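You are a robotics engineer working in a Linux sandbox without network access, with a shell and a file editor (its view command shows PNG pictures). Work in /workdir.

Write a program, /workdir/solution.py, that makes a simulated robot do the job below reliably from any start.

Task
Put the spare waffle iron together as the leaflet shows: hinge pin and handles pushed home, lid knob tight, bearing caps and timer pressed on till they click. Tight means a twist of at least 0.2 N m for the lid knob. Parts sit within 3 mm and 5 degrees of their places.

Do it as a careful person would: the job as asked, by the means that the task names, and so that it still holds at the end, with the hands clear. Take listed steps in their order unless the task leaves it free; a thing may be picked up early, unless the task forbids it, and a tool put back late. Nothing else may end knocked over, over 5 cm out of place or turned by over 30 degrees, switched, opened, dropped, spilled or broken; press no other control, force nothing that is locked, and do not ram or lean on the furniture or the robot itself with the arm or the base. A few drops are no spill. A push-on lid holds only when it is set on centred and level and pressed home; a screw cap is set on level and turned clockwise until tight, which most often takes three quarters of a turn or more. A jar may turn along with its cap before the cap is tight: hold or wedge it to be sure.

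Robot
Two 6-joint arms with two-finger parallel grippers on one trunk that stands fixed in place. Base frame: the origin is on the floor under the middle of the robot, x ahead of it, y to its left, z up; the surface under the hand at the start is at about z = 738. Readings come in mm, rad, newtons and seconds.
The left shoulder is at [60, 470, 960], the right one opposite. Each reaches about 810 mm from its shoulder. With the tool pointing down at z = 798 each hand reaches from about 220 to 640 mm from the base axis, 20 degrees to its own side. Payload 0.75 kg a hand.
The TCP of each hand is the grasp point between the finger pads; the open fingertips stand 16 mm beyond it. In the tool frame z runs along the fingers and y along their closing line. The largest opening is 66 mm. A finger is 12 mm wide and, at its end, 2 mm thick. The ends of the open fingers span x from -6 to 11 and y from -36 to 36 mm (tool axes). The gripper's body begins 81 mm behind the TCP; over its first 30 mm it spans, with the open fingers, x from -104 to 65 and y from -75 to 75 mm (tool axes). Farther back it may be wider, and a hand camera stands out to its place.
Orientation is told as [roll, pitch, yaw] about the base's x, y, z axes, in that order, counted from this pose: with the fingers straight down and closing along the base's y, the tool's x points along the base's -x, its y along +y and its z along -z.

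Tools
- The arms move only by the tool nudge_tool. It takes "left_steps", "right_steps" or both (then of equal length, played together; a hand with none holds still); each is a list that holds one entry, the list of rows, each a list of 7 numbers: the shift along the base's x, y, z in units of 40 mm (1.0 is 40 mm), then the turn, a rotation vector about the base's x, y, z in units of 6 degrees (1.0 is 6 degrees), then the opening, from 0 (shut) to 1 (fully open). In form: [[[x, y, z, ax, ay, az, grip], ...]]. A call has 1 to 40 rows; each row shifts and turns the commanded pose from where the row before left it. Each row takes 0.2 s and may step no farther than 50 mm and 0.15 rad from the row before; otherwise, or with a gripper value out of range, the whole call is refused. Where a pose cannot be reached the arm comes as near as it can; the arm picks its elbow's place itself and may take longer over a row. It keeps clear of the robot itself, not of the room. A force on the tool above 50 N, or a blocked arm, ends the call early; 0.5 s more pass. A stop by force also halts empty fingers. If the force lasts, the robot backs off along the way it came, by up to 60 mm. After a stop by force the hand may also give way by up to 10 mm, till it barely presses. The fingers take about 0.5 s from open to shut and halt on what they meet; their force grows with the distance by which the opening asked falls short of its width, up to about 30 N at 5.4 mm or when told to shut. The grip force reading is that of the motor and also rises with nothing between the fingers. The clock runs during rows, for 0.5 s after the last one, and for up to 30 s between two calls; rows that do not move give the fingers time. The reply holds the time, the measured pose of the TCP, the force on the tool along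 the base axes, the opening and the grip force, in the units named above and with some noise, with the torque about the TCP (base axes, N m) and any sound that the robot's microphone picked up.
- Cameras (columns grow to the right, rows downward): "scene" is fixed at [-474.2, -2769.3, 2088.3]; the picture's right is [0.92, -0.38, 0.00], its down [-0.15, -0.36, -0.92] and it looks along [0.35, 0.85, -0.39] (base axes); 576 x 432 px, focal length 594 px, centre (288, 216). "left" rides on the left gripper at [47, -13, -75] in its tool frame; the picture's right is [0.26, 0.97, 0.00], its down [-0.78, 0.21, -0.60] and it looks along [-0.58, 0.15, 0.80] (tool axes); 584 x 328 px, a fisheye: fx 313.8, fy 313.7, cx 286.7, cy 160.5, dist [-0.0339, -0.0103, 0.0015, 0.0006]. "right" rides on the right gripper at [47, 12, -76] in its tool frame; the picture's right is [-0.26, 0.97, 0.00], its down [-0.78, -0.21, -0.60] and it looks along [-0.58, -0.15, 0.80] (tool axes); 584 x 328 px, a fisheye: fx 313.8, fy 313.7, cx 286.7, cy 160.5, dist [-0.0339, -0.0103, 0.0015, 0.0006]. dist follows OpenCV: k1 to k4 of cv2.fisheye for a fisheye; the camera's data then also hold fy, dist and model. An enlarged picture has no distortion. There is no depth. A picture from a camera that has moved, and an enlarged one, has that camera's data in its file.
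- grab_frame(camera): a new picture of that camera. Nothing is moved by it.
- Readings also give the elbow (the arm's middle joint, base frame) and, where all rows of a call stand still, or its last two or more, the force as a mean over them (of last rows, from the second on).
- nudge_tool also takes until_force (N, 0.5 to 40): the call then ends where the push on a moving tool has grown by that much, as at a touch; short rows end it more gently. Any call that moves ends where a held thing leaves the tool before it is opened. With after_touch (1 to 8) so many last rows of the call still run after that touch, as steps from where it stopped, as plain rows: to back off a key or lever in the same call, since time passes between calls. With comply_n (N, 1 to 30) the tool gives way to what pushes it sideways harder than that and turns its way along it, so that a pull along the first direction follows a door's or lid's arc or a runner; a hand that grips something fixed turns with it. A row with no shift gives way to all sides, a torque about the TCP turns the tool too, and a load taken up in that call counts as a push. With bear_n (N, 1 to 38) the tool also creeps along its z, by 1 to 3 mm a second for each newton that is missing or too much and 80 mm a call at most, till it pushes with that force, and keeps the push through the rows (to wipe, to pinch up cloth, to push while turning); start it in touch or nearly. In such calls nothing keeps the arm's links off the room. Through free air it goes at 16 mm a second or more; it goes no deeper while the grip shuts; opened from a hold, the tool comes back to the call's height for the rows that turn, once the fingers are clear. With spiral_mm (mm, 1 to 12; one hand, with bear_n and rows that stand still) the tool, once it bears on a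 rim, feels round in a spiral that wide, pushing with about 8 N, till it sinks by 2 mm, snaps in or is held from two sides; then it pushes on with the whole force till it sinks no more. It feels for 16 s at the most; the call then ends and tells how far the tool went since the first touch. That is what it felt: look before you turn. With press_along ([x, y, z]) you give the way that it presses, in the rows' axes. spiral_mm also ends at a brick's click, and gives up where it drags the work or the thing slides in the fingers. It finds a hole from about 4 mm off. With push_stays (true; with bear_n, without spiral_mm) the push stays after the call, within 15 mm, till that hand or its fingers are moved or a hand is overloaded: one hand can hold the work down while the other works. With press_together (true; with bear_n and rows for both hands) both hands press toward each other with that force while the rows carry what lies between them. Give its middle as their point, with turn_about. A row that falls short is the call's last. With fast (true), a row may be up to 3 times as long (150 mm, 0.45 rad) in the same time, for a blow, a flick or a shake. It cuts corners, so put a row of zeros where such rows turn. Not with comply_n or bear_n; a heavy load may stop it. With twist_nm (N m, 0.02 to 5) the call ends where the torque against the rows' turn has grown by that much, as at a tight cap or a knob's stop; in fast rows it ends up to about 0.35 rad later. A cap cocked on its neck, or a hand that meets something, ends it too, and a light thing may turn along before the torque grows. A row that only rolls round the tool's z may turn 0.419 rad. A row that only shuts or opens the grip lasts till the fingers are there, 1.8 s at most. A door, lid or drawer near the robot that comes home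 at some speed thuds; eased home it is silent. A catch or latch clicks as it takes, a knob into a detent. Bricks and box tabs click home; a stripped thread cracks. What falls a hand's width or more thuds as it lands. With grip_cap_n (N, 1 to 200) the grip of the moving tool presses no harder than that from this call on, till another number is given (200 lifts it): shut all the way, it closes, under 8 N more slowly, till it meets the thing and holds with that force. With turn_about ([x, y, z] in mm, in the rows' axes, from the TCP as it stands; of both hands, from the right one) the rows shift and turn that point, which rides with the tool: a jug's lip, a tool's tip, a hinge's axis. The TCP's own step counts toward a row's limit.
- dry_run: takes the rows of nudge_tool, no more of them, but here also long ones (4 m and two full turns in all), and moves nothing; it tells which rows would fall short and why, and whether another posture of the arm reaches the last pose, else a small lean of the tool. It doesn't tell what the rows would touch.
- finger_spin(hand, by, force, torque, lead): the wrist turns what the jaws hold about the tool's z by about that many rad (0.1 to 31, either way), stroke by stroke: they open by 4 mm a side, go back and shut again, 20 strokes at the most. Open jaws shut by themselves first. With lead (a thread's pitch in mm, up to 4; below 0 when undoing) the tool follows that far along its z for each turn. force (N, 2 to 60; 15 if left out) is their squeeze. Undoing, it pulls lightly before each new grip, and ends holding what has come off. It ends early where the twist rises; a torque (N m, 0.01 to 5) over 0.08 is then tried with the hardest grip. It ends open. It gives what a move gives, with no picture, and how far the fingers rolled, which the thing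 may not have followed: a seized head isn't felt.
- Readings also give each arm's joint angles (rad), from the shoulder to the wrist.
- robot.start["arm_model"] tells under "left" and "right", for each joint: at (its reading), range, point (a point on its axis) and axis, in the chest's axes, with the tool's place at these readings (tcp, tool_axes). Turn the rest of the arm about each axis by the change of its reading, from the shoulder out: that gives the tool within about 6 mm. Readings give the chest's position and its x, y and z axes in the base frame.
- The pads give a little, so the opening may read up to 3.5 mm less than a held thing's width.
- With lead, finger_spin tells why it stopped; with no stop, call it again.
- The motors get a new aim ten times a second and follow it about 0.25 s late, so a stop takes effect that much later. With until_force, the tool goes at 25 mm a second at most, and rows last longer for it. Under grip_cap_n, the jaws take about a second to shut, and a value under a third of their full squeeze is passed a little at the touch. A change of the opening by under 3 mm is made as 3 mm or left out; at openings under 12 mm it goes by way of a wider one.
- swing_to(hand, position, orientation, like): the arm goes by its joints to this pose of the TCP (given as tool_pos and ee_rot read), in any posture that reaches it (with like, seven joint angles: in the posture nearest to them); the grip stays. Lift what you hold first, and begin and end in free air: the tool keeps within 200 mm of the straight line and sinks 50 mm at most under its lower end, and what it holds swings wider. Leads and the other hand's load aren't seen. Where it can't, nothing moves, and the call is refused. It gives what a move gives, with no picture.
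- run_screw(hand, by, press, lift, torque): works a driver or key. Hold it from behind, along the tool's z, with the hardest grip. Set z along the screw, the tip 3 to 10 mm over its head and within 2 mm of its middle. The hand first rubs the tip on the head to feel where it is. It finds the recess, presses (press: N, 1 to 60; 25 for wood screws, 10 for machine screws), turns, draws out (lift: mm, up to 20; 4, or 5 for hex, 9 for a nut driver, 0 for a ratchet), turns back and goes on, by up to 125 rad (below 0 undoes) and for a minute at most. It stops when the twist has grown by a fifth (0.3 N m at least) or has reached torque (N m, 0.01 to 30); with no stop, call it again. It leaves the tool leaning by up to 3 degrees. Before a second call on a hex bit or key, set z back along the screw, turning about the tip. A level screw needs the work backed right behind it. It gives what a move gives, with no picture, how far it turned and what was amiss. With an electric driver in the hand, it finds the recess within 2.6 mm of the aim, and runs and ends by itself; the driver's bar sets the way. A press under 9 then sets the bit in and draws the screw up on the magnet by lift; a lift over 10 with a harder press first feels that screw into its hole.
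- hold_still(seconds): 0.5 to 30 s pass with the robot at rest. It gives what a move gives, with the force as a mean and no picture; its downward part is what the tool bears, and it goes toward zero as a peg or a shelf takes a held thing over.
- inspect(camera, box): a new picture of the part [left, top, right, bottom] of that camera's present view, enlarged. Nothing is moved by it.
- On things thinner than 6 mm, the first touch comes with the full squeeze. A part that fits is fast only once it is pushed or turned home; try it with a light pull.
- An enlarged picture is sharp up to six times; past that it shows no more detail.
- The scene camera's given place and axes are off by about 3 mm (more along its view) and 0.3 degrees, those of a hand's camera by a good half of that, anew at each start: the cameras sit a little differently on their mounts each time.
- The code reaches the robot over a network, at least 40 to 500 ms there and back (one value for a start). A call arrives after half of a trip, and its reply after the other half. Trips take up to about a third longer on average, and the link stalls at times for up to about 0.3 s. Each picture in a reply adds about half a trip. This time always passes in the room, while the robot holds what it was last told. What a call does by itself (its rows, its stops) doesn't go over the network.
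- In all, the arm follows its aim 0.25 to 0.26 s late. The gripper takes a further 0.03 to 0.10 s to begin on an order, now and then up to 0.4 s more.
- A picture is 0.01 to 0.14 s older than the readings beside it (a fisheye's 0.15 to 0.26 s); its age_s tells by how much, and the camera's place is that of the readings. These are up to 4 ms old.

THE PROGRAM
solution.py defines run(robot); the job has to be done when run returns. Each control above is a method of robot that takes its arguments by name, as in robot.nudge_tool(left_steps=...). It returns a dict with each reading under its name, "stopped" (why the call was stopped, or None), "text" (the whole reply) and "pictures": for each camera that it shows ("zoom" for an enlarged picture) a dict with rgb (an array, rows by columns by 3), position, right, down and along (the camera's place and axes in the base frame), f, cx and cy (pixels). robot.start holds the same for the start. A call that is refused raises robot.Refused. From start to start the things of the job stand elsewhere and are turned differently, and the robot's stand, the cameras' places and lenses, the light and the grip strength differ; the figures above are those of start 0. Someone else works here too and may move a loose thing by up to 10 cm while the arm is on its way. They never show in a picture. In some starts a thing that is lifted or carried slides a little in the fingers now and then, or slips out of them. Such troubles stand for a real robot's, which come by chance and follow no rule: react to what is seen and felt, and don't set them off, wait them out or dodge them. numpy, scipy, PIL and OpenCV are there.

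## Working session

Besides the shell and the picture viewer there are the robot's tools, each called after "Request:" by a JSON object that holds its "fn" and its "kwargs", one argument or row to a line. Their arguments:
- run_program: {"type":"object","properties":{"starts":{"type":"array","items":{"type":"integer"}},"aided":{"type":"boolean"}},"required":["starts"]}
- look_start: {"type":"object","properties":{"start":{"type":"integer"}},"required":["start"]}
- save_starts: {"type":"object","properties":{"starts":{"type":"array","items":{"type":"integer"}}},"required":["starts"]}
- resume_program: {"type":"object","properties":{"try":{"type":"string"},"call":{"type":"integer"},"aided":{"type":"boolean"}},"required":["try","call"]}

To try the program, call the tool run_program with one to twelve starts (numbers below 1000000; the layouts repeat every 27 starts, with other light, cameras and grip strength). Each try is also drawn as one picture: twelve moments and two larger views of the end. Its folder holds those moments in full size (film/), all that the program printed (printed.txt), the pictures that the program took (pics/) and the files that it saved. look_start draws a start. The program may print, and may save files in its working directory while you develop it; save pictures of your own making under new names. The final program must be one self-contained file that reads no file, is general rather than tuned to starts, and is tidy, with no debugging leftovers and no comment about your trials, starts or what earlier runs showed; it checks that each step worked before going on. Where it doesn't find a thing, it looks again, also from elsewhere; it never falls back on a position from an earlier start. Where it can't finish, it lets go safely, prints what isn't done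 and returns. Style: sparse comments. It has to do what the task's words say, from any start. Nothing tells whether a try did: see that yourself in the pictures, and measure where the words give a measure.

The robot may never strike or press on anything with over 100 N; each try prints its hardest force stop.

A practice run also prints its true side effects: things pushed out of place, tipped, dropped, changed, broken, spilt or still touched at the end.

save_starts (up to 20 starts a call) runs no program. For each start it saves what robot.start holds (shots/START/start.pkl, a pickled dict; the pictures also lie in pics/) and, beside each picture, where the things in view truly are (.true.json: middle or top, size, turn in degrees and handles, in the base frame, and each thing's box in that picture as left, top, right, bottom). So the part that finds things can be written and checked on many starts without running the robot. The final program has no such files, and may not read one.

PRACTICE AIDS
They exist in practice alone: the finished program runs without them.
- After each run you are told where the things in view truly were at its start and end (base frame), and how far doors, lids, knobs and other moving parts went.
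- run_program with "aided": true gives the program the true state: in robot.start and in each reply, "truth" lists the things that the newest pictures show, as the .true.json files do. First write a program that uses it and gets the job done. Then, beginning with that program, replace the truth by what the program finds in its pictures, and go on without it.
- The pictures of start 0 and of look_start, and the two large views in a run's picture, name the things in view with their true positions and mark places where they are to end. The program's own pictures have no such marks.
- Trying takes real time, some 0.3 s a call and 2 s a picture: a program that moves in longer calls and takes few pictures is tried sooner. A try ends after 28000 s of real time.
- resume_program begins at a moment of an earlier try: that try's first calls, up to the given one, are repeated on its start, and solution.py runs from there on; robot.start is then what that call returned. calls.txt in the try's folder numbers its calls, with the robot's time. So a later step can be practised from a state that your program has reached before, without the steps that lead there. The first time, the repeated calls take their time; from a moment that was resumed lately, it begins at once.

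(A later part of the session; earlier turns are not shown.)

```bash
cd /workdir && cat src/e_belief.py src/f_arm.py
```

```text
# ---------------------------------------------------------------- what is known, and how well

class Belief:
    """A Kalman filter over the arms' errors, the cameras' mounts and the places of all things."""

    def __init__(self):
        self.P = np.zeros((0, 0))
        self.nodes = []
        self.dice = np.random.RandomState(1)

    def add(self, node, cov):
        node.at = slice(len(self.P), len(self.P) + len(cov))
        self.P = np.pad(self.P, (0, len(cov)))
        self.P[node.at, node.at] = cov
        self.nodes.append(node)

    def fade(self, at, kept, cov):
        self.P[at, :] *= kept
        self.P[:, at] *= kept
        self.P[at, at] += cov

    def relative(self, eye, body):
        """The body's pose in the camera, its slopes against the state, and its covariance."""
        C = inv(eye.pose()) @ body.pose()
        G = body.slopes() - adjoint(inv(C)) @ eye.slopes()
        return C, G, G @ self.P @ G.T + spread(0.1, 0.1, 0.1, 0.05, 0.05, 0.05)

    def take(self, eye, body, fit):
        C, G, S = self.relative(eye, body)
        PG = self.P @ G.T
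        gain = PG @ np.linalg.inv(S)
        dx = gain @ unscrew(inv(C) @ fit.taken)
        goal = C @ screw(G @ dx)
        for _ in range(2):
            for node in self.nodes:
                node.shift(dx[node.at])
            dx = gain @ unscrew(inv(body.pose()) @ eye.pose() @ goal)
        self.P = self.P - PG @ np.linalg.solve(np.eye(6) + fit.H @ S, fit.H) @ PG.T
        self.P = (self.P + self.P.T) / 2


class Body:
    def __init__(self, belief, parent, local, cov, shape=None):
        self.belief, self.parent, self.local, self.shape = belief, parent, local, shape
        belief.add(self, cov)

    def pose(self):
        return self.local if self.parent is None else self.parent.pose() @ self.local

    def slopes(self):
        if self.parent is None:
            G = np.zeros((6, len(self.belief.P)))
        else:
            G = adjoint(inv(self.local)) @ self.parent.slopes()
        G[:, self.at] += np.eye(6)
        return G

    def shift(self, dx):
        self.local = self.local @ screw(dx)

    def put(self, parent, local, cov):
        self.parent, self.local = parent, local
        self.belief.fade(self.at, 0.0, cov)

    def loosen(self, cov):
        self.belief.fade(self.at, 1.0, cov)


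class Fit:
    """The pose C of a shape in a view, from its edges and a prior (C0, S)."""

    def __init__(self, view, shape, C0, S, others=(), start=None):
        self.view, self.shape, self.C0, self.S, self.others = view, shape, C0, S, others
        self.C = C0 if start is None else start
        self.H = np.zeros((6, 6))
        self.match = self.shown = self.strain = 0.0

    def trace(self, most=400):
        return Trace(self.view, self.shape, self.C, self.others, most)

    def guesses(self, dice, count=3):
        """The likeliest poses, by trying many from the prior on the edge maps."""
        t = self.trace(140)
        if len(t.uv) < 12:
            return []
        root = np.linalg.cholesky(self.S)
        P, cam = apply(self.C, t.X), self.view.cam
        flow = np.array([cam.pixels(apply(self.C @ screw(0.01 * e), t.X)) - cam.pixels(P) for e in root.T]) * 100
        reach = np.sqrt(np.mean(((flow * t.normal).sum(2) ** 2).sum(0)))
        if reach < 1.5:
            return [self.C]
        t.weight /= t.weight.sum()

        def scores(z, blur):
            uv = t.uv.astype(np.float32) + np.tensordot(z.astype(np.float32), flow.astype(np.float32), 1) + 0.5
            u, v = (np.clip(uv[..., k], 0, self.view.size[k] - 1).astype(int) for k in (0, 1))
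            return self.view.edge_maps(blur)[t.bin, v, u] @ t.weight - 0.004 * (z * z).sum(1)

        blur = 2 if reach < 5 else 4 if reach < 18 else 7
        z = dice.randn(int(np.clip(60 * reach ** 1.7, 600, 16000)), 6) * 1.3
        z[0] = 0
        score, found = scores(z, blur), []
        across = (flow * t.normal).sum(2)
        metric = (across * t.weight) @ across.T
        jog = np.linalg.cholesky(np.linalg.inv(np.eye(6) + metric / blur ** 2))
        for _ in range(count):
            best = z[score.argmax()]
            score[(((z - best) @ metric) * (z - best)).sum(1) < (1.2 * blur) ** 2] = -9
            for size, fine in ((1.0, blur), (0.6, min(blur, 4)), (0.4, 2), (0.2, 2)):
                near = best + np.vstack([np.zeros(6), dice.randn(300, 6) @ jog.T * size])
                best = near[scores(near, fine).argmax()]
            found.append(self.C @ screw(root @ best))
        return found

    def refine(self):
        stiff = np.linalg.inv(self.S)
        for reach, blurs in ((8, (2.5, 2.0, 1.6, 1.3)), (4, (1.2, 1.0, 1.0))):
            t = self.trace()
            if len(t.uv) < 12:
                self.match = self.shown = 0.0
                return self
            t.search(reach)
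            scale = self.view.cam.f[0] / np.linalg.norm(apply(self.C, t.X), axis=1)
            for blur in blurs:
                d, trust = t.pull(self.C, blur)
                w = trust * t.weight
                w *= min(0.3, 24 / (w.sum() + 1e-9)) / (0.45 ** 2 + (0.22 * scale) ** 2)
                J = t.slopes(self.C)
                self.H = (J.T * w) @ J
                off = unscrew(inv(self.C0) @ self.C)
                self.C = self.C @ screw(np.linalg.solve(self.H + stiff, (J.T * w) @ d - stiff @ off))
        weight = t.weight * np.where(t.outline, 1.0, 0.5)
        self.shown = t.weight.sum()
        self.match = t.pull(self.C, np.maximum(1.0, 0.25 * scale)[:, None])[1] @ weight / weight.sum()
        self.soften(t.X, np.median(scale), stiff)
        return self

    def soften(self, X, scale, stiff):
        """Allows for the errors that all edges of one view share, and for more if the fit is strained."""
        middle = X.mean(0)
        sight = middle - inv(self.C)[:3, 3]
        radius = max(np.sqrt(((X - middle) ** 2).sum(1).mean()), 5.0)
        error = np.hypot(0.15, 0.25 / scale)
        N = np.diag(np.r_[np.full(3, error), np.full(3, error / radius + 0.03 * DEG)] ** 2)
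        N[:3, :3] += np.outer(sight, sight) * (1.3 * error / radius) ** 2
        N = adjoint(pose(middle)) @ N @ adjoint(pose(middle)).T
        H = self.H + 0.01 * stiff
        seen = np.linalg.solve(H, (H + stiff) @ unscrew(inv(self.C0) @ self.C))
        N = N + np.linalg.inv(H)
        self.strain = seen @ np.linalg.solve(N + self.S, seen)
        self.H = np.linalg.inv(N * max(1.0, self.strain / 7))
        self.taken = self.C0 @ screw(np.linalg.solve(self.H + stiff, self.H @ seen))

    def worth(self):
        return self.match - 0.004 * self.strain

    def best(self, dice, count=3):
        fits = [Fit(self.view, self.shape, self.C0, self.S, self.others, C).refine()
                for C in self.guesses(dice, count)]
        return max(fits, key=Fit.worth, default=self)


# ---------------------------------------------------------------- the arms

PLAY = vec(0.2, 1.7, 0.5, 0.3, 0.3, 0.35) * DEG
GIVE = vec(1.0, 0.22, 0.25, 4.0, 1.3, 4.5) * DEG
SAG = vec(0, 0.65, 0.6, 0, 0, 0)
Q_MID = vec(0.5, 0.3, 1.5, 0, 1.2, 0)
DRIFT = spread(0.45, 0.45, 0.45, 0.08, 0.08, 0.08)
FINGER = np.array([(-1.6, 0, 16), (8.5, 0, 16), (8.5, 1.3, 16), (-1.6, 1.3, 16), (18, 5, -34), (18, 25, -34),
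                   (-29, 7, -60), (-29, 25, -60), (18, 7, -60), (18, 25, -60)])
KNUCKLE = np.array([(21 + 11 * np.cos(a), y, 11 * np.sin(a) - 46) for a in np.arange(12) * np.pi / 6 for y in (5, 26)]
                   + [(x, y, -66) for x in (-28, 24) for y in (6, 30)])


def corners(x, y, z):
    return np.array([(a, b, c) for a in x for b in y for c in z], float)


def crust(points, step):
    """Points all over the convex hull of some corners."""
    found = []
    for a, b, c in points[ConvexHull(points).simplices]:
        n = int(1.5 * np.linalg.norm([b - a, c - a, c - b], axis=1).max() / step) + 1
        i, j = np.nonzero(np.add.outer(np.arange(n + 1), np.arange(n + 1)) <= n)
        found.append(a + np.outer(i / n, b - a) + np.outer(j / n, c - a))
    return thinned(np.vstack(found), step)


JAW = [FINGER, KNUCKLE, corners((-26, 22), (5, 40), (-95, -64))]
PALM = [corners((-30, 25), pm(63), (-102, -74)), corners(pm(28), pm(32), (-220, -100)),
        corners((-112, -58), pm(22), (-137, -92)), corners((-60, -28), pm(20), (-137, -105)),
        corners((25, 66), pm(26), (-102, -64))]
JAW_POINTS = np.vstack([crust(FINGER, 3.0)[crust(FINGER, 3.0)[:, 2] > -15]] + [crust(P, 9.0) for P in JAW])
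PALM_POINTS = np.vstack([crust(P, 18.0) for P in PALM])
JAW_SOLIDS, PALM_SOLIDS = [hull(P) for P in JAW], [hull(P) for P in PALM]


def hand_points(width):
    jaw = JAW_POINTS + EY * width / 2
    return np.vstack([jaw, jaw * (1, -1, 1), PALM_POINTS])


def hand_shape(width):
    s = Shape(1)
    for body in PALM_SOLIDS:
        s.solid(body)
    for body in JAW_SOLIDS:
        for k in BOTH:
            s.solid(Convex(body.n * (1, k, 1), body.d + body.n[:, 1] * width / 2))
    return s


def finger_edges(width):
    s = Shape(1.5)
    for k in BOTH:
        back, front, outer, heel, brow = [(x, k * (y + width / 2), z) for x, y, z in (
            (-1.62, -0.13, 16), (8.45, -0.13, 16), (8.45, 1.14, 16), (-23.5, 5.94, -45), (15.65, 18.96, -22))]
        s.line(front, back, (0, -k, 0), EZ, weight=3)
        s.line(back, heel, (0, -k, 0), (-1, 0, 0.15))
        s.line(outer, brow, (0, k, 0.4), (1, 0, 0.25))
    return s.done()


def read_pose(reply, hand):
    roll, pitch, yaw = reply[hand + "_ee_rot"]
    return pose(reply[hand + "_tool_pos"], rz(yaw) @ ry(pitch) @ rx(roll) @ DOWN)


class Arm:
    """One arm: where its tool truly is, and the rows that bring it somewhere in spite of play and sag."""

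    def __init__(self, hand, start, belief):
        self.hand, self.belief = hand, belief
        self.errors = np.zeros(36)
        deviation = np.r_[vec(1.5, 0.6, 0.6, 3.5, 2.5, 4) * DEG, np.full(6, 0.25 * DEG),
                          vec(0, 0.03, 0.08, 0.3, 0.3, 0) * DEG, 5, 5, 5, np.full(3, 0.35 * DEG),
                          0.8, 0.8, 0.8, np.full(3, 0.1 * DEG), np.sqrt(np.diag(DRIFT))]
        belief.add(self, np.diag(deviation ** 2))
        self.held = self.hold = self.touching = self.q = None
        self.grip, self.bias, self.side, self.pushing = 1.0, np.zeros(6), np.zeros(6), np.zeros(3)
        self.note(start)
        self.lose_track()
        self.given_mount = inv(read_pose(start, hand)) @ Camera(start["pictures"][hand]).T
        self.lens = Camera(start["pictures"][hand])
        self.eye = Body(belief, self, self.given_mount, spread(1.8, 1.8, 1.8, 0.17, 0.17, 0.17))
        self.fingers = Body(belief, self, np.eye(4), np.zeros((6, 6)))

    def note(self, reply):
        q = np.delete(np.array(reply[self.hand + "_joint angles"], float), 2)
        finer = joints_for(self.hand, read_pose(reply, self.hand))
        if finer is not None and np.abs(finer - q).max() < 0.004:
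            q = finer
        if self.q is not None:
            far, turned = gap(forward(self.hand, q), forward(self.hand, self.q))
            kept = np.exp(-far / 200 - turned / 1.5)
            self.errors[30:] *= kept
            self.belief.fade(slice(self.at.stop - 6, self.at.stop), kept, (1 - kept ** 2) * DRIFT)
        self.q = self.last = q
        self.width = reply[self.hand + "_gripper_width"]
        self.force = np.array(reply.get(self.hand + "_mean force", reply[self.hand + "_contact_force"]))

    def load(self, q):
        tau = weight_torques(self.hand, q)
        if self.held is not None and self.held.borne:
            tau = tau + torques(self.hand, q, -EZ * self.held.borne, apply(self.held.local, self.held.kind.centre))
        return tau

    def _offsets(self, q):
        e = self.errors
        return e[:6] + e[6:12] * (q - Q_MID) + e[12:18] * self.load(q)

    def _ends(self):
        S = pose(shoulder(self.hand))
        return S @ screw(self.errors[18:24]) @ inv(S), screw(self.errors[24:30] + self.errors[30:])

    def pose(self, q=None):
        q = self.q if q is None else q
        base, tool = self._ends()
        return base @ forward(self.hand, q + self._offsets(q)) @ tool

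    def joints(self, T, margin=0.05):
        """The readings at which the tool truly is at T, or None."""
        base, tool = self._ends()
        q = joints_for(self.hand, inv(base) @ T @ inv(tool))
        if q is None:
            return None
        q = q - self._offsets(q - self.errors[:6])
        inside = np.all(q > Q_LOW + margin) and np.all(q < Q_HIGH - margin)
        return q if inside and q[2] > 0.3 + margin and q[4] > 0.15 + margin else None

    def slopes(self):
        axes, points, T = arm_axes(self.hand, self.q + self._offsets(self.q))
        J = np.vstack([(np.cross(axes, T[:3, 3] - points) @ T[:3, :3]).T, (axes @ T[:3, :3]).T])
        G = np.zeros((6, len(self.belief.P)))
        G[:, self.at] = np.hstack([J, J * (self.q - Q_MID), J * self.load(self.q),
                                   adjoint(inv(T) @ pose(shoulder(self.hand))), np.eye(6), np.eye(6)])
        return G

    def shift(self, dx):
        self.errors = self.errors + dx

    def sag(self, q):
        return GIVE * (self.load(q) - (1 - SAG) * weight_torques(self.hand, q))

    def rows(self, path, push=None):
        """Rows for a list of joint readings; push is a force that the tool is to exert at the end."""
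        rows = []
        for k, q in enumerate(path):
            self.side = np.clip(self.side + (q - self.last) / (0.04 * DEG + 0.04 * PLAY), -1, 1)
            self.aim = q - self.sag(q) - self.bias + self.side * PLAY / 2
            if push is not None:
                self.aim = self.aim + GIVE * torques(self.hand, q, push[k])
            rows += self.rows_to(forward(self.hand, self.aim))
            self.last = q
        return rows

    def rows_to(self, T):
        shift = T[:3, 3] - self.command[:3, 3]
        turn = rotvec(T[:3, :3] @ self.command[:3, :3].T)
        n = int(max(np.linalg.norm(shift) / 48, np.linalg.norm(turn) / 0.145)) + 1
        self.command = T
        return [[*map(float, shift / 40 / n), *map(float, turn / (6 * DEG) / n), self.grip]] * n

    def still(self, count):
        return [[0.0] * 6 + [self.grip]] * count

    def learn(self):
        """After a move through free air: correct the sag by where the joints came to rest."""
        off = self.q - self.aim - self.sag(self.q) - self.bias
        sliding = np.abs(self.side) > 0.9
        beyond = off - np.clip(off, -PLAY / 2, PLAY / 2)
        self.bias += np.where(sliding, 0.5 * (off + self.side * PLAY / 2 + beyond), beyond)
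        self.side = np.clip(-(self.q - self.aim - self.sag(self.q) - self.bias) / (PLAY / 2), -1, 1)

    def lose_track(self):
        """After a stop or a seeking move the robot's own aim lies about where the arm is."""
        self.side[:] = 0
        self.aim = self.q - self.sag(self.q) - self.bias
        self.command, self.in_step = forward(self.hand, self.aim), False

    def limbs(self, q=None):
        elbow, wrist, _ = arm_points(self.hand, self.q if q is None else q)
        return np.vstack([np.linspace(shoulder(self.hand), elbow, 6)[2:], np.linspace(elbow, wrist, 9)[1:]])

    def mask(self, view):
        covered = np.zeros(view.free.shape, np.uint8)
        back = inv(self.eye.local)
        for k in BOTH:
            for piece in (FINGER, KNUCKLE):
                P = apply(back, (piece + EY * self.width / 2) * (1, k, 1))
                P = P[P[:, 2] > 1]
                rim = P[ConvexHull(P[:, :2] / P[:, 2:]).vertices]
                rim = np.concatenate([np.linspace(rim[i - 1], rim[i], 8) for i in range(len(rim))])
                cv2.fillPoly(covered, [np.clip(view.cam.pixels(rim), -9000, 9000).round().astype(np.int32)], 1)
        grow = 2 * int(1.5 + view.cam.f[0] / 300) + 1
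        view.free = (cv2.dilate(covered, np.ones((grow, grow))) == 0) & (view.rgb.max(2) > 0)
```

```bash
cd /workdir && cat src/g_find.py src/h_world.py
```

```text
# ---------------------------------------------------------------- finding parts on the table

RED, BLUE, DARK, GREEN, PLAIN = range(5)
UPRIGHT = np.eye(4)


def colours(view):
    """How much each pixel is red, blue, dark, green, or none of these."""
    if not hasattr(view, "colours"):
        rgb = cv2.GaussianBlur(view.rgb.astype(np.float32), (0, 0), 1.0)
        light = rgb.mean(2)
        r, g, b = np.moveaxis(rgb + 8, 2, 0)
        bright = np.percentile(light[view.free], 85) if view.free.any() else 200
        red, blue, green = (np.clip(v, 0, 1) for v in (
            ((r - g) / r - 0.25) / 0.12, ((b - r) / b - 0.25) / 0.15, ((g - r) / g - 0.12) / 0.1 * (g > b)))
        vivid = np.maximum(red, blue)
        dark = np.clip((0.68 - light / bright) / 0.15, 0, 1) * (1 - vivid)
        view.colours = np.array([red, blue, dark, green, (1 - vivid) * (1 - dark)], np.float32)
    return view.colours


def paint(kind, P):
    """The colour of points on a part, or -1 where it tells nothing."""
    x, y, z = P.T
    if kind is FRAME:
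        return np.where((abs(x - 140) < 20) & (abs(y + 72) < 18), RED, DARK)
    if kind is LID:
        return np.where(z > 44, DARK, -1)
    if kind is PIN:
        return np.where(y < -17, RED, np.where(y > -5, PLAIN, -1))
    if kind is TIMER:
        top = np.where((abs(x) < 16) & (abs(y - 6.5) < 6), GREEN, np.where(np.hypot(x, y + 9.4) < 3.5, RED, -1))
        return np.where(z > 18, np.where((abs(x) > 8) & (y < -4), PLAIN, top), PLAIN)
    return np.full(len(P), {BLOCK: BLUE, HANDLE: RED, CAP: DARK, KNOB: DARK, EARED: DARK, BOSSED: DARK}.get(kind, -1))


def some(rows, most):
    return rows[np.random.RandomState(0).permutation(len(rows))[:most]]


def tint(view, kind, C):
    """How well the colours in a view agree with a part at C; None if they tell nothing."""
    P = some(kind.skin, 1500)
    uv = view.cam.pixels(apply(C, P))
    shown = view.inside(uv) & ~kind.shape.hides(P, inv(C)[:3, 3], -1.5)
    colour, (u, v) = paint(kind, P)[shown], uv[shown].round().astype(int).T
    agree = [min(1.0, colours(view)[c, v, u][colour == c].mean() * (3 if c == GREEN else 1))
             for c in np.unique(colour) if c >= 0 and (colour == c).sum() > 3]
    return np.mean(agree) if agree else None


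class Stencil:
    """What a part that rests in a given way shows from above: rows of x, y, level, direction or colour, weight."""

    def __init__(self, kind, rest):
        s, above = kind.shape, apply(inv(rest), (0, 0, 5000))
        X, seen, outline = s.facing(above)
        P, D = apply(rest, X), s.D @ rest[:3, :3].T
        keep = seen & (np.abs(D[:, 2]) < 0.3) & ~s.hides(X, above)
        keep &= (np.maximum(s.A @ rest[2, :3], s.B @ rest[2, :3]) > 0.5) & (P[:, 2] > 3)
        level = lambda z: np.round(z / 6) * 6
        edges = np.c_[P[:, :2], level(P[:, 2]), np.arctan2(D[:, 1], D[:, 0]), 1.0 + outline]
        self.edges = some(edges[keep], 110)
        self.edges[:, 4] /= self.edges[:, 4].sum()
        P, colour = apply(rest, kind.skin), paint(kind, kind.skin)
        keep = (colour >= 0) & ~s.hides(kind.skin, above, -0.8)
        groups = [some(np.c_[P[:, :2], level(P[:, 2]), colour][keep & (colour == c)], 16) for c in set(colour[keep])]
        self.spots = np.vstack([np.zeros((0, 5))] + [np.c_[g, np.full(len(g), 0.6 / len(g) / len(groups))]
                                                     for g in groups])
        self.reach = np.linalg.norm(self.edges[:, :2], axis=1).max()


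class Sweep:
    """Slides a stencil over a view that is laid out on the table, within a rectangle of it."""

    def __init__(self, view, C, stencil, low, high, free):
        self.view, self.C, self.stencil, self.free = view, C, stencil, free
        self.cell = np.clip(stencil.reach / 28, 1.5, 4.0)
        self.pad = int(stencil.reach / self.cell) + 6
        self.count = np.maximum(((high - low) / self.cell).astype(int), 1)
        self.origin = low - self.pad * self.cell
        self.grid = np.moveaxis(np.indices(self.count + 2 * self.pad), 0, -1) * self.cell + self.origin
        scale = view.cam.f[0] / np.linalg.norm(apply(C, (*(low + high) / 2, 0)))
        self.blur = 2 if scale * self.cell < 2.8 else 4 if scale * self.cell < 5.5 else 7
        self.levels, self.layers = {}, {}

    def layer(self, z, direction=None, colour=None):
        if z not in self.levels:
            P = apply(self.C, np.dstack([self.grid, np.full(self.grid.shape[:2], z)]))
            uv = self.view.cam.pixels(P)
            ok = self.view.inside(uv) & (P[..., 2] > 30)
            u, v = np.moveaxis(np.where(ok[..., None], uv + 0.5, 0).astype(int), -1, 0)
            self.levels[z] = u, v, (ok & self.free[v, u]).astype(np.float32), np.gradient(uv, axis=(0, 1))
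        u, v, ok, (along_x, along_y) = self.levels[z]
        key = z, direction, colour
        if key not in self.layers:
            if colour is None:
                t = along_x * np.cos(direction * np.pi / 16) + along_y * np.sin(direction * np.pi / 16)
                k = np.round(np.arctan2(t[..., 0], -t[..., 1]) / np.pi * BINS).astype(int) % BINS
                self.layers[key] = self.view.edge_maps(self.blur)[k, v, u] * ok
            else:
                self.layers[key] = (colours(self.view)[colour, v, u] - 0.5) * ok
        return self.layers[key], ok

    def scores(self, yaw, first, count):
        total, shown = np.zeros((2, *count), np.float32)
        R = rz(yaw)[:2, :2] / self.cell
        for rows in (self.stencil.edges, self.stencil.spots):
            places = np.round(rows[:, :2] @ R.T).astype(int) + self.pad + first
            for (i, j), (z, what, weight) in zip(places.tolist(), rows[:, 2:].tolist()):
                if rows is self.stencil.edges:
                    layer, ok = self.layer(z, direction=round((what + yaw) / np.pi * 16) % 16)
                    shown += weight * ok[i:i + count[0], j:j + count[1]]
                else:
                    layer, ok = self.layer(z, colour=int(what))
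                total += weight * layer[i:i + count[0], j:j + count[1]]
        return total / np.maximum(shown, 0.75) - (shown < 0.45)

    def places(self, turns, most):
        """The likeliest places, each as its score and a few poses."""
        step = self.cell / self.stencil.reach
        yaws = np.arange(0, 2 * np.pi / turns, max(2 * step, 6 * DEG)) if turns else np.zeros(1)
        stack = np.array([self.scores(yaw, 0, self.count) for yaw in yaws])
        best, found = stack.max(0), []
        while len(found) < most and best.max() > 0.12:
            at = np.array(np.unravel_index(best.argmax(), best.shape))
            by_yaw, poses = stack[(slice(None), *(slice(max(a - 2, 0), a + 3) for a in at))].max((1, 2)), []
            for _ in range(2 if turns else 1):
                coarse = yaws[by_yaw.argmax()]
                by_yaw[np.abs(wrap(yaws - coarse, 2 * np.pi / max(turns, 1))) < 0.5] = -9
                fine = coarse + (np.arange(-3, 4) * 1.5 * DEG if turns else np.zeros(1))
                near = np.array([self.scores(yaw, at - 3, (7, 7)) for yaw in fine])
                k, i, j = np.unravel_index(near.argmax(), near.shape)
                poses.append((near.max(), flat(*self.grid[tuple(at + self.pad - 3 + (i, j))], 0, fine[k])))
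            top = max(score for score, _ in poses)
            found.append((top, [T for score, T in poses if score > 0.7 * top]))
            best[np.linalg.norm(np.moveaxis(np.indices(best.shape), 0, -1) - at, axis=2) * self.cell < 28] = -9
        return found


# ---------------------------------------------------------------- moving and looking

class Trouble(Exception):
    """A step that did not work."""


class Part(Body):
    def __init__(self, belief, kind, parent, local, cov):
        super().__init__(belief, parent, local, cov, kind.shape)
        self.kind, self.borne, self.fitted = kind, 0.0, False

    def centre(self):
        return apply(self.pose(), self.shape.middle)

    def rides_on(self, body):
        return self.parent is body or (isinstance(self.parent, Part) and self.parent.rides_on(body))


class Room:
    """What one arm and its load have to keep clear of."""

    def __init__(self, world, arm, partner=True, without=None):
        self.arm, self.floor, self.partner = arm, world.table.local[2, 3], partner
        other = world.other(arm)
        things = [apply(p.pose(), p.kind.skin) for p in world.parts if not p.rides_on(arm) and p is not without]
        self.things = cKDTree(np.vstack([world.leaflet] + things), balanced_tree=False)
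        self.other_hand = cKDTree(apply(other.pose(), hand_points(other.width)))
        self.other_limbs = cKDTree(other.limbs())

    def from_partner(self, q, P=None):
        P, limbs = apply(self.arm.pose(q), hand_points(66))[::3] if P is None else P, self.arm.limbs(q)
        return min(nearest(self.other_hand, P, 65).min() - 25, nearest(self.other_limbs, P, 110).min() - 70,
                   nearest(self.other_hand, limbs, 110).min() - 70, nearest(self.other_limbs, limbs, 150).min() - 110)

    def clearance(self, q, width, load=None):
        """How far the arm at q stays from everything, up to 40 mm; load is points in the tool's axes."""
        P = hand_points(width)
        slack = np.clip(-0.12 * (P[:, 2] + 15), 0, 9)
        if load is not None:
            P, slack = np.vstack([P, load]), np.r_[slack, np.zeros(len(load))]
        P = apply(self.arm.pose(q), P)
        return min(self.from_partner(q, P[::3]) if self.partner else 40, (nearest(self.things, P, 50) - slack).min(),
                   nearest(self.things, self.arm.limbs(q), 90).min() - 50, (P[:, 2] - slack).min() - self.floor, 40)


def nearest(tree, points, most):
    return tree.query(points, distance_upper_bound=most)[0]


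class Rig:
    """The robot with what it knows of the table."""

    def __init__(self, robot):
        self.robot, self.belief = robot, Belief()
        self.left, self.right = self.arms = [Arm(hand, robot.start, self.belief) for hand in SIDE]
        self.table = Body(self.belief, None, flat(0, 0, 740), spread(0, 0, 7, 0, 0, 0))
        self.parts, self.leaflet = [], np.zeros((1, 3))

    def other(self, arm):
        return self.right if arm is self.left else self.left

    def note(self, reply):
        for arm in self.arms:
            arm.note(reply)
        self.reply = reply
        return reply

    def send(self, plans, **how):
        """Plays rows for one or both arms; False if they were cut short."""
        count = max(len(rows) for rows in plans.values())
        for first in range(0, count, 40):
            steps = {arm.hand + "_steps": [(rows + arm.still(count - len(rows)))[first:first + 40]]
                     for arm, rows in plans.items()}
            reply = self.note(self.robot.nudge_tool(**steps, **how))
            short = bool(reply["stopped"]) or any("out of reach" in key for key in reply)
            if short or "bear_n" in how or "comply_n" in how:
                for arm in plans:
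                    arm.lose_track()
            if short:
                return False
        return True

    def get_in_step(self, arm):
        """Rows count from the robot's own aim; a swing on the spot makes that known again."""
        if not arm.in_step:
            T = arm.command
            try:
                self.note(self.robot.swing_to(
                    hand=arm.hand, position=T[:3, 3].tolist(), like=np.insert(arm.q, 2, 0).tolist(),
                    orientation=Rotation.from_matrix(T[:3, :3] @ DOWN).as_euler("xyz").tolist()))
                arm.in_step = True
            except self.robot.Refused:
                pass

    def set_grip(self, arm, width):
        arm.grip = float(np.clip(width / 66, 0, 1))
        self.send({arm: arm.still(4)})

    def line(self, arm, A, B, step):
        far, turned = gap(A, B)
        n = int(max(far / step, turned * 300 / step)) + 1
        path = [arm.joints(blend(A, B, (k + 1) / n), 0.0) for k in range(n)]
        return None if any(q is None for q in path) else path

    def glide(self, arm, T, step=12.0, **how):
        """A straight move of the tool."""
        path = self.line(arm, arm.pose(), T, step)
        if path is None:
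            raise Trouble(f"the {arm.hand} hand does not reach")
        self.get_in_step(arm)
        free = self.send({arm: arm.rows(path) + arm.still(2)}, **how)
        if free and arm.touching is None:
            arm.learn()
        return free

    def settle(self, arm, goal, within=0.8, tries=4):
        """Repeats small moves till the tool is at the pose that goal() gives."""
        for _ in range(tries):
            far, turned = gap(arm.pose(), goal())
            if far < within and turned < within * DEG:
                break
            self.glide(arm, goal(), 6.0)

    def load_of(self, arm):
        carried = [apply(inv(arm.pose()) @ p.pose(), p.kind.coarse) for p in self.parts if p.rides_on(arm)]
        return thinned(np.vstack(carried), 12.0) if carried else None

    def raised(self, arm, q, height):
        """A pose above q, drawn in towards the shoulder as far as it has to be."""
        T = shifted(arm.pose(q), height * EZ)
        inward = unit((shoulder(arm.hand) - T[:3, 3]) * (1, 1, 0))
        return next((B for B in (shifted(T, inward * d) for d in range(0, 200, 20))
                     if arm.joints(B) is not None), None)

    def route(self, arm, q, room):
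        """Legs of a way to q: straight up, across by the joints, straight down."""
        load, step = self.load_of(arm), 34.0 if arm.held is None else 24.0
        width = max(arm.width, 66 * arm.grip)
        ends = [(arm.pose(e)[:3, 3], min(room.clearance(e, width, load), 18) - 2) for e in (arm.q, q)]
        best = -99, None
        for up, down in sorted(((a, b) for a in (0, 50, 110, 180, 260) for b in (0, 50, 110, 180, 260)), key=sum):
            A, B = self.raised(arm, arm.q, up), self.raised(arm, q, down)
            if A is None or B is None:
                continue
            a, b = arm.joints(A), arm.joints(B)
            n = int(max(np.abs(b - a) * (650, 650, 500, 300, 300, 270)) / step) + 1
            legs = [self.line(arm, arm.pose(), A, 0.7 * step) if up else [], list(np.linspace(a, b, n + 1)[1:]),
                    self.line(arm, B, arm.pose(q), 0.7 * step) if down else []]
            if any(leg is None for leg in legs):
                continue
            worst = 0
            for p in sum(legs, []):
                need = min([18] + [c + 0.12 * np.linalg.norm(arm.pose(p)[:3, 3] - at) for at, c in ends])
                worst = min(worst, room.clearance(p, width, load) - need)
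                if worst < best[0]:
                    break
            if worst > best[0]:
                best = worst, legs
            if worst == 0:
                break
        return best[1] if best[0] > -7 else None

    def travel(self, arm, T):
        q = arm.joints(T)
        legs = None if q is None else self.route(arm, q, Room(self, arm))
        if legs is None:
            raise Trouble(f"no free way for the {arm.hand} hand")
        self.get_in_step(arm)
        rows = sum((arm.rows(leg) + arm.still(2) for leg in legs if leg), [])
        if not self.send({arm: rows}):
            raise Trouble(f"the {arm.hand} hand was stopped on its way")
        arm.learn()

    def viewpoints(self, arm, target, distance, steepness, pixel=(290, 115)):
        """Reachable tool poses that show the target from the given steepness, the handiest first."""
        ray = arm.eye.local[:3, :3] @ arm.lens.T[:3, :3].T @ arm.lens.rays(pixel)
        side = unit(np.cross(ray, EX))
        M = np.array([ray, side, np.cross(ray, side)])
        outward, found = np.arctan2(*(target - shoulder(arm.hand))[1::-1]), []
        for elevation in steepness:
            for bearing in outward + np.arange(-90, 91, 15) * DEG:
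                for roll in (0, -0.5, 0.5):
                    R = rz(bearing) @ ry(elevation * DEG) @ rx(roll) @ M
                    T = pose(target - R @ (ray * distance + arm.eye.local[:3, 3]), R)
                    q = arm.joints(T, 0.12)
                    if q is not None:
                        found.append((abs(q[3]) + 0.5 * abs(q[5]) + 0.015 * abs(elevation - steepness[0]), T))
        return [T for _, T in sorted(found, key=lambda f: f[0])]

    def go_to_any(self, arm, poses):
        room = Room(self, arm)
        for T in poses:
            if room.clearance(arm.joints(T), 66, self.load_of(arm)) > 25:
                try:
                    self.travel(arm, T)
                    return True
                except Trouble:
                    pass
        return False

    def picture(self, arm, at=None, size=None):
        """A view of the hand's camera; if a point is given, enlarged to so many mm around it."""
        if at is None:
            pic = self.robot.grab_frame(camera=arm.hand)["pictures"][arm.hand]
        else:
            P, limit = apply(inv(arm.eye.pose()), at), vec(*arm.lens.rgb.shape[1::-1])
            half = np.clip(size / 2 * arm.lens.f[0] / np.linalg.norm(P), 45, limit[1] / 2)
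            middle = np.clip(arm.lens.pixels(P), half, limit - half)
            box = np.r_[middle - half, middle + half].astype(int).tolist()
            pic = self.robot.inspect(camera=arm.hand, box=box)["pictures"]["zoom"]
        view = View(pic)
        view.arm = arm
        arm.mask(view)
        return view

    def in_the_way(self, view, part):
        back, other = inv(view.arm.eye.pose()), self.other(view.arm)
        sight = unit(apply(back, part.centre()))
        near = [(p.shape, back @ p.pose()) for p in self.parts if p is not part and np.linalg.norm(
            np.cross(sight, apply(back, p.centre()))) < p.shape.size + part.shape.size]
        return near + [(hand_shape(other.width), back @ other.pose())]

    def measure(self, view, part, least=0.42):
        """Fits a part to a view and takes that in; None if the view does not show enough of it."""
        C, _, S = self.belief.relative(view.arm.eye, part)
        fit = Fit(view, part.shape, C, S, self.in_the_way(view, part))
        if fit.trace().weight.sum() < 14:
            return None
        fit = fit.best(self.belief.dice)
        good = fit.shown > 12 and fit.match > least and fit.strain < 35
        if good:
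            self.belief.take(view.arm.eye, part, fit)
        self.record(view, part, fit, good)
        return good

    def record(self, view, part, fit, good):
        pass

    def measure_all(self, view, first=None, within=420):
        eye = view.arm.eye.pose()[:3, 3]
        parts = [p for p in self.parts if p is first or np.linalg.norm(p.centre() - eye) < within]
        return {p: self.measure(view, p) for p in sorted(parts, key=lambda p: (p is not first, -p.shape.size))}

    def calibrate_mount(self, arm):
        for width in (40, 66):
            self.set_grip(arm, width)
            view = self.picture(arm, arm.pose()[:3, 3], 95)
            view.free = view.rgb.max(2) > 0
            C, _, S = self.belief.relative(arm.eye, arm.fingers)
            fit = Fit(view, finger_edges(arm.width), C, S).best(self.belief.dice)
            if fit.match > 0.45:
                self.belief.take(arm.eye, arm.fingers, fit)
            self.record(view, arm.fingers, fit, fit.match > 0.45)
```

```bash
cd /workdir && cat src/i_hands.py
```

```text
# ---------------------------------------------------------------- taking hold and putting down

PAD = vec(3, 0, 9)
STRENGTH = 11.5
SMALL = (BLOCK, CAP, HANDLE, PIN, KNOB, TIMER)


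class Grip:
    """A pose of the tool in a part's axes; slant: the part turns so far as the fingers shut."""

    def __init__(self, point, closing, approach, width, cost, play=8.0, slant=0.0, sway=1.0):
        R = np.array([np.cross(closing, approach), closing, approach]).T
        self.shut = pose(point - R @ PAD, R)
        self.T = pose(point - rz(slant) @ R @ PAD, rz(slant) @ R)
        self.width, self.cost, self.slant, self.sway = width, cost, slant, sway
        self.opening = min(66.0, width + 2 * play)


def grips_at(point, closing, width, cost=0.0, lean=50, **how):
    closing = unit(closing)
    return [Grip(vec(*point), k * closing, rot(closing * a) @ -EZ, width, cost, **how)
            for a in np.arange(-lean, min(lean + 1, 180), 10) * DEG for k in BOTH]


def around(step):
    return [vec(np.cos(a), np.sin(a), 0) for a in np.arange(0, 360, step) * DEG]


def every_grip(kind):
    if kind is PAN:
        return [g for k in BOTH for g in
                grips_at((0, k * 88.5, 24), EY, 3) + grips_at((k * 99, 0, 11.5), EX, 2, 0.3)
                + grips_at((k * 99, 25, 11.5), EX, 2, 0.6) + grips_at((k * 99, -25, 11.5), EX, 2, 0.6)]
    if kind is HOUSING:
        return [g for u in around(15) if u[0] > 0.6 and abs(u[1]) > 0.3
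                for g in grips_at(92.2 * u + 15 * EZ, u, 5.5, 0.5 * abs(u[1]), 20, sway=4)]
    if kind is EARED:
        return [g for u in around(10) if abs(u[0]) > 0.3 for g in grips_at(84 * u + 26 * EZ, u, 6, play=6, sway=1.5)]
    if kind is BOSSED:
        return [g for u in around(15)[:12] for g in grips_at((0, 0, 26), u, 22, play=10)]
    if kind is LID:
        return grips_at((48, 0, 43), EY, 22.6, lean=30)
    if kind is BLOCK:
        return grips_at((0, 0, 27), EY, 38, lean=180) + grips_at((0, 0, 23), EX, 24, 0.25, 180)
    if kind is CAP:
        return grips_at((0, 0, 22), EY, 49, lean=180, play=7) + grips_at((0, 0, 33), EX, 31, 0.8, 180)
    if kind is PIN:
        return grips_at((0, -32, 11), EX, 20, lean=180)
    if kind is KNOB:
        return [g for u in around(30)[:6] for g in grips_at((0, 0, 14), u, 30, lean=180)]
    if kind is TIMER:
        return grips_at((0, 0, 13), EY, 36, lean=180) + grips_at((0, 0, 13), EX, 48, 0.3, 180, play=7)
    return grips_at((10, 0, 11), EY, 24, lean=180)


def askew_grips(kind):
    """Rough grips on a long part that is too far off to be met squarely."""
    if kind not in (HANDLE, PIN):
        return []
    point, closing, width = ((0, 0, 11), EY, 24) if kind is HANDLE else ((0, -30, 11), EX, 20)
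    return [g for slant in (-48, -35, -20, 20, 35, 48)
            for g in grips_at(point, closing, width, 0.5 + abs(slant) / 40, play=21, slant=slant * DEG, sway=4)]


def alike(kind, T):
    """All poses in which a part looks as at T."""
    turns = kind.turns or 24
    return [T @ flat(0, 0, 0, 2 * np.pi * k / turns) for k in range(turns)]


def seen_from(T, cov):
    """A covariance given at the pose T of a body's axes, in the body's own axes."""
    return adjoint(T) @ cov @ adjoint(T).T


def lying(local, shift, turn):
    return seen_from(pose(R=local[:3, :3].T), spread(shift, shift, 0.15, 0.05, 0.05, turn))


class Hands(Rig):
    def effort(self, arm, q, weight):
        return weight_torques(arm.hand, q)[1] + torques(arm.hand, q, -EZ * weight)[1]

    def stance(self, arm, T, weight=0.0):
        """How awkward a pose of the tool is; infinite if it is out of reach."""
        q = arm.joints(T) if T[2, 2] < -0.1 else None
        if q is None:
            return np.inf
        return (0.7 * np.arccos(max(-1.0, min(1.0, -T[2, 2]))) + 0.2 * abs(q[3]) + 0.08 * abs(q[5])
                + 1.5 * max(0, 0.95 - q[2]) + 2 * max(0, 0.55 - q[4])
                + 2 * max(0, self.effort(arm, q, weight) - STRENGTH))

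    def choose(self, arms, part, grips, places, way=45 * EZ):
        """The handiest (cost, arm, grip, place) to bring a part to one of the (cost, pose) places, or None."""
        rooms, best = {}, (np.inf,)

        def free(arm, grip, at, without=None):
            if (arm, without) not in rooms:
                rooms[arm, without] = Room(self, arm, False, without)
            return rooms[arm, without].clearance(arm.joints(at), grip.opening) > 1.0

        picks = []
        for arm in arms:
            for grip in grips:
                T = part.pose() @ grip.T
                cost = grip.cost + self.stance(arm, T)
                if cost < np.inf and arm.joints(T @ pose(-55 * EZ)) is not None:
                    picks.append((cost, arm, grip))
        for first, arm, grip in sorted(picks, key=lambda p: p[0]):
            if first >= best[0] or not free(arm, grip, part.pose() @ grip.T):
                continue
            ends = []
            for extra, place in places:
                if first + extra < best[0]:
                    T = place @ grip.shut
                    cost = first + extra + max(self.stance(arm, B, part.kind.weight) for B in (T, shifted(T, way)))
                    ends.append((cost, place))
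            for cost, place in sorted(ends, key=lambda e: e[0])[:6]:
                if cost < best[0] and free(arm, grip, place @ grip.shut, part):
                    best = cost, arm, grip, place
        return best if len(best) > 1 else None

    def make_way(self, arm, T):
        """Brings the tool to T, with the other arm out of the way if need be."""
        try:
            if Room(self, arm).from_partner(arm.joints(T)) < 30:
                raise Trouble("the other hand is there")
            self.travel(arm, T)
        except Trouble:
            self.rest(self.other(arm))
            self.travel(arm, T)

    def rest(self, arm):
        T = pose((280, 480 * SIDE[arm.hand], 1030), DOWN)
        if arm.touching is None and gap(arm.pose(), T)[0] > 40:
            self.travel(arm, T)

    def sight(self, arm, part):
        """Measures a part that is about to be taken, and what lies around it."""
        part.loosen(lying(part.local, 2.5, 2.5))
        if not self.measure_all(self.picture(arm), first=part)[part]:
            raise Trouble(f"the {part.kind.name} is not where it was")

    def reach_for(self, arm, part, grip):
        at = lambda back: part.pose() @ grip.T @ pose(-back * EZ)
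        self.make_way(arm, at(55))
        self.sight(arm, part)
        arm.grip = grip.opening / 66
        self.glide(arm, at(30), 6)
        self.settle(arm, lambda: at(26), 1.5, 3)
        self.glide(arm, at(5), 6)
        arm.touching = part
        self.advance(arm, lambda: at(0), at(0)[:3, 2], 0.0, near=1.0)

    def grasp(self, arm, part, grip):
        self.set_grip(arm, 0)
        if not -5 < arm.width - grip.width < 4:
            self.draw_back(arm, grip.opening)
            raise Trouble(f"the fingers missed the {part.kind.name}")
        off = inv(part.pose() @ grip.T @ pose(PAD)) @ arm.pose() @ pose(PAD)
        off = pose(off[:3, 3] * (1, 0, 1), ry(rotvec(off[:3, :3])[1]))
        part.put(arm, pose(PAD) @ inv(grip.shut @ pose(PAD) @ off), np.zeros((6, 6)))
        arm.held, arm.hold = part, grip
        self.doubt_hold(arm, grip.sway)

    def doubt_hold(self, arm, much):
        part = arm.held
        part.loosen(seen_from(inv(part.local) @ pose(PAD), spread(0.8, 0.25, 0.8, 0.8, 1.5, 0.6) * much ** 2))

    def lift(self, arm, height=30):
        """Lifts what the hand holds; if it is too far off for the shoulder, slides it nearer first."""
        part = arm.held
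        inward = unit((shoulder(arm.hand) - arm.pose()[:3, 3]) * (1, 1, 0))
        for _ in range(8):
            if self.effort(arm, arm.q, part.kind.weight) < STRENGTH:
                break
            self.glide(arm, shifted(arm.pose(), 15 * inward), 5)
        part.borne, arm.touching = part.kind.weight, None
        self.glide(arm, self.raised(arm, arm.q, height), 6)

    def check_hold(self, arm, view, much=1.0):
        part = arm.held
        if arm.width < arm.hold.width - 6:
            raise Trouble(f"the {part.kind.name} slipped out")
        self.doubt_hold(arm, much)
        return self.measure(view, part)

    def take(self, arm, part, grip):
        self.reach_for(arm, part, grip)
        self.grasp(arm, part, grip)
        self.lift(arm)
        self.check_hold(arm, self.picture(arm), grip.sway)

    def advance(self, arm, goal, way, most, firm=0.0, near=0.5, step=4.0):
        """Moves along way till goal() is near and holds against firm newtons, or pushing with most is in vain.

        Returns how far off the goal still is.
        """
        left = lambda: (goal()[:3, 3] - arm.pose()[:3, 3]) @ way
        force = was = stalls = 0
        for _ in range(40):
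            before = left()
            if before < near and (was >= firm or before < -4):
                break
            lead = np.clip(before + 0.3, 0.5, 2.0 if force else step)
            path = self.line(arm, arm.pose(), shifted(goal(), (lead - before) * way), 2.0)
            if path is None:
                break
            path += [path[-1]] * int(abs(force - was) / 3)
            push = np.outer(np.linspace(was, force, len(path) + 1)[1:], way)
            if not self.send({arm: arm.rows(path, push) + arm.still(1)}):
                self.get_in_step(arm)
                break
            was = force
            self.advanced(arm, goal, way, force)
            stalls = stalls + 1 if before - left() < 0.35 * lead else 0
            if stalls and force >= most + 4:
                break
            if stalls or left() < near:
                force = min(most + 4, force + 2 + 0.35 * force)
        arm.pushing = was * way
        return left()

    def advanced(self, arm, goal, way, force):
        pass

    def relax(self, arm):
        """Stops pushing, and stays where the tool is."""
        arm.side[:] = 0
        count = 1 + int(np.linalg.norm(arm.pushing) / 5)
        self.send({arm: arm.rows([arm.q] * count, np.outer(np.linspace(1, 0, count + 1)[1:], arm.pushing))
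                   + arm.still(1)})
        arm.pushing = np.zeros(3)

    def let_go(self, arm, base, local, cov):
        part = arm.held
        part.borne = 0.0
        self.relax(arm)
        part.put(base, local, cov)
        arm.held = None
        self.draw_back(arm, arm.hold.opening)

    def draw_back(self, arm, opening):
        self.set_grip(arm, opening)
        self.glide(arm, arm.pose() @ pose(-30 * EZ), 5)
        arm.touching, arm.grip = None, 1.0
        self.glide(arm, arm.pose() @ pose(-25 * EZ), 8)

    def set_down(self, arm, local):
        """Puts the held part on the table and measures where it lies."""
        part = arm.held
        at = lambda up: shifted(self.table.pose() @ local, up * EZ) @ inv(part.local)
        self.make_way(arm, at(30))
        self.check_hold(arm, self.picture(arm), 1.5)
        self.glide(arm, at(8), 6)
        arm.touching = self.table
        self.advance(arm, lambda: at(0), -EZ, 2.0, 2.0)
        lies = inv(self.table.pose()) @ part.pose() @ inv(local)
        local = flat(*lies[:2, 3], 0, yaw_of(lies)) @ local
        local[:2, 3] = part.pose()[:2, 3]
        self.let_go(arm, self.table, local, lying(local, 2.0, 2.0))
        self.sight(arm, part)
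```

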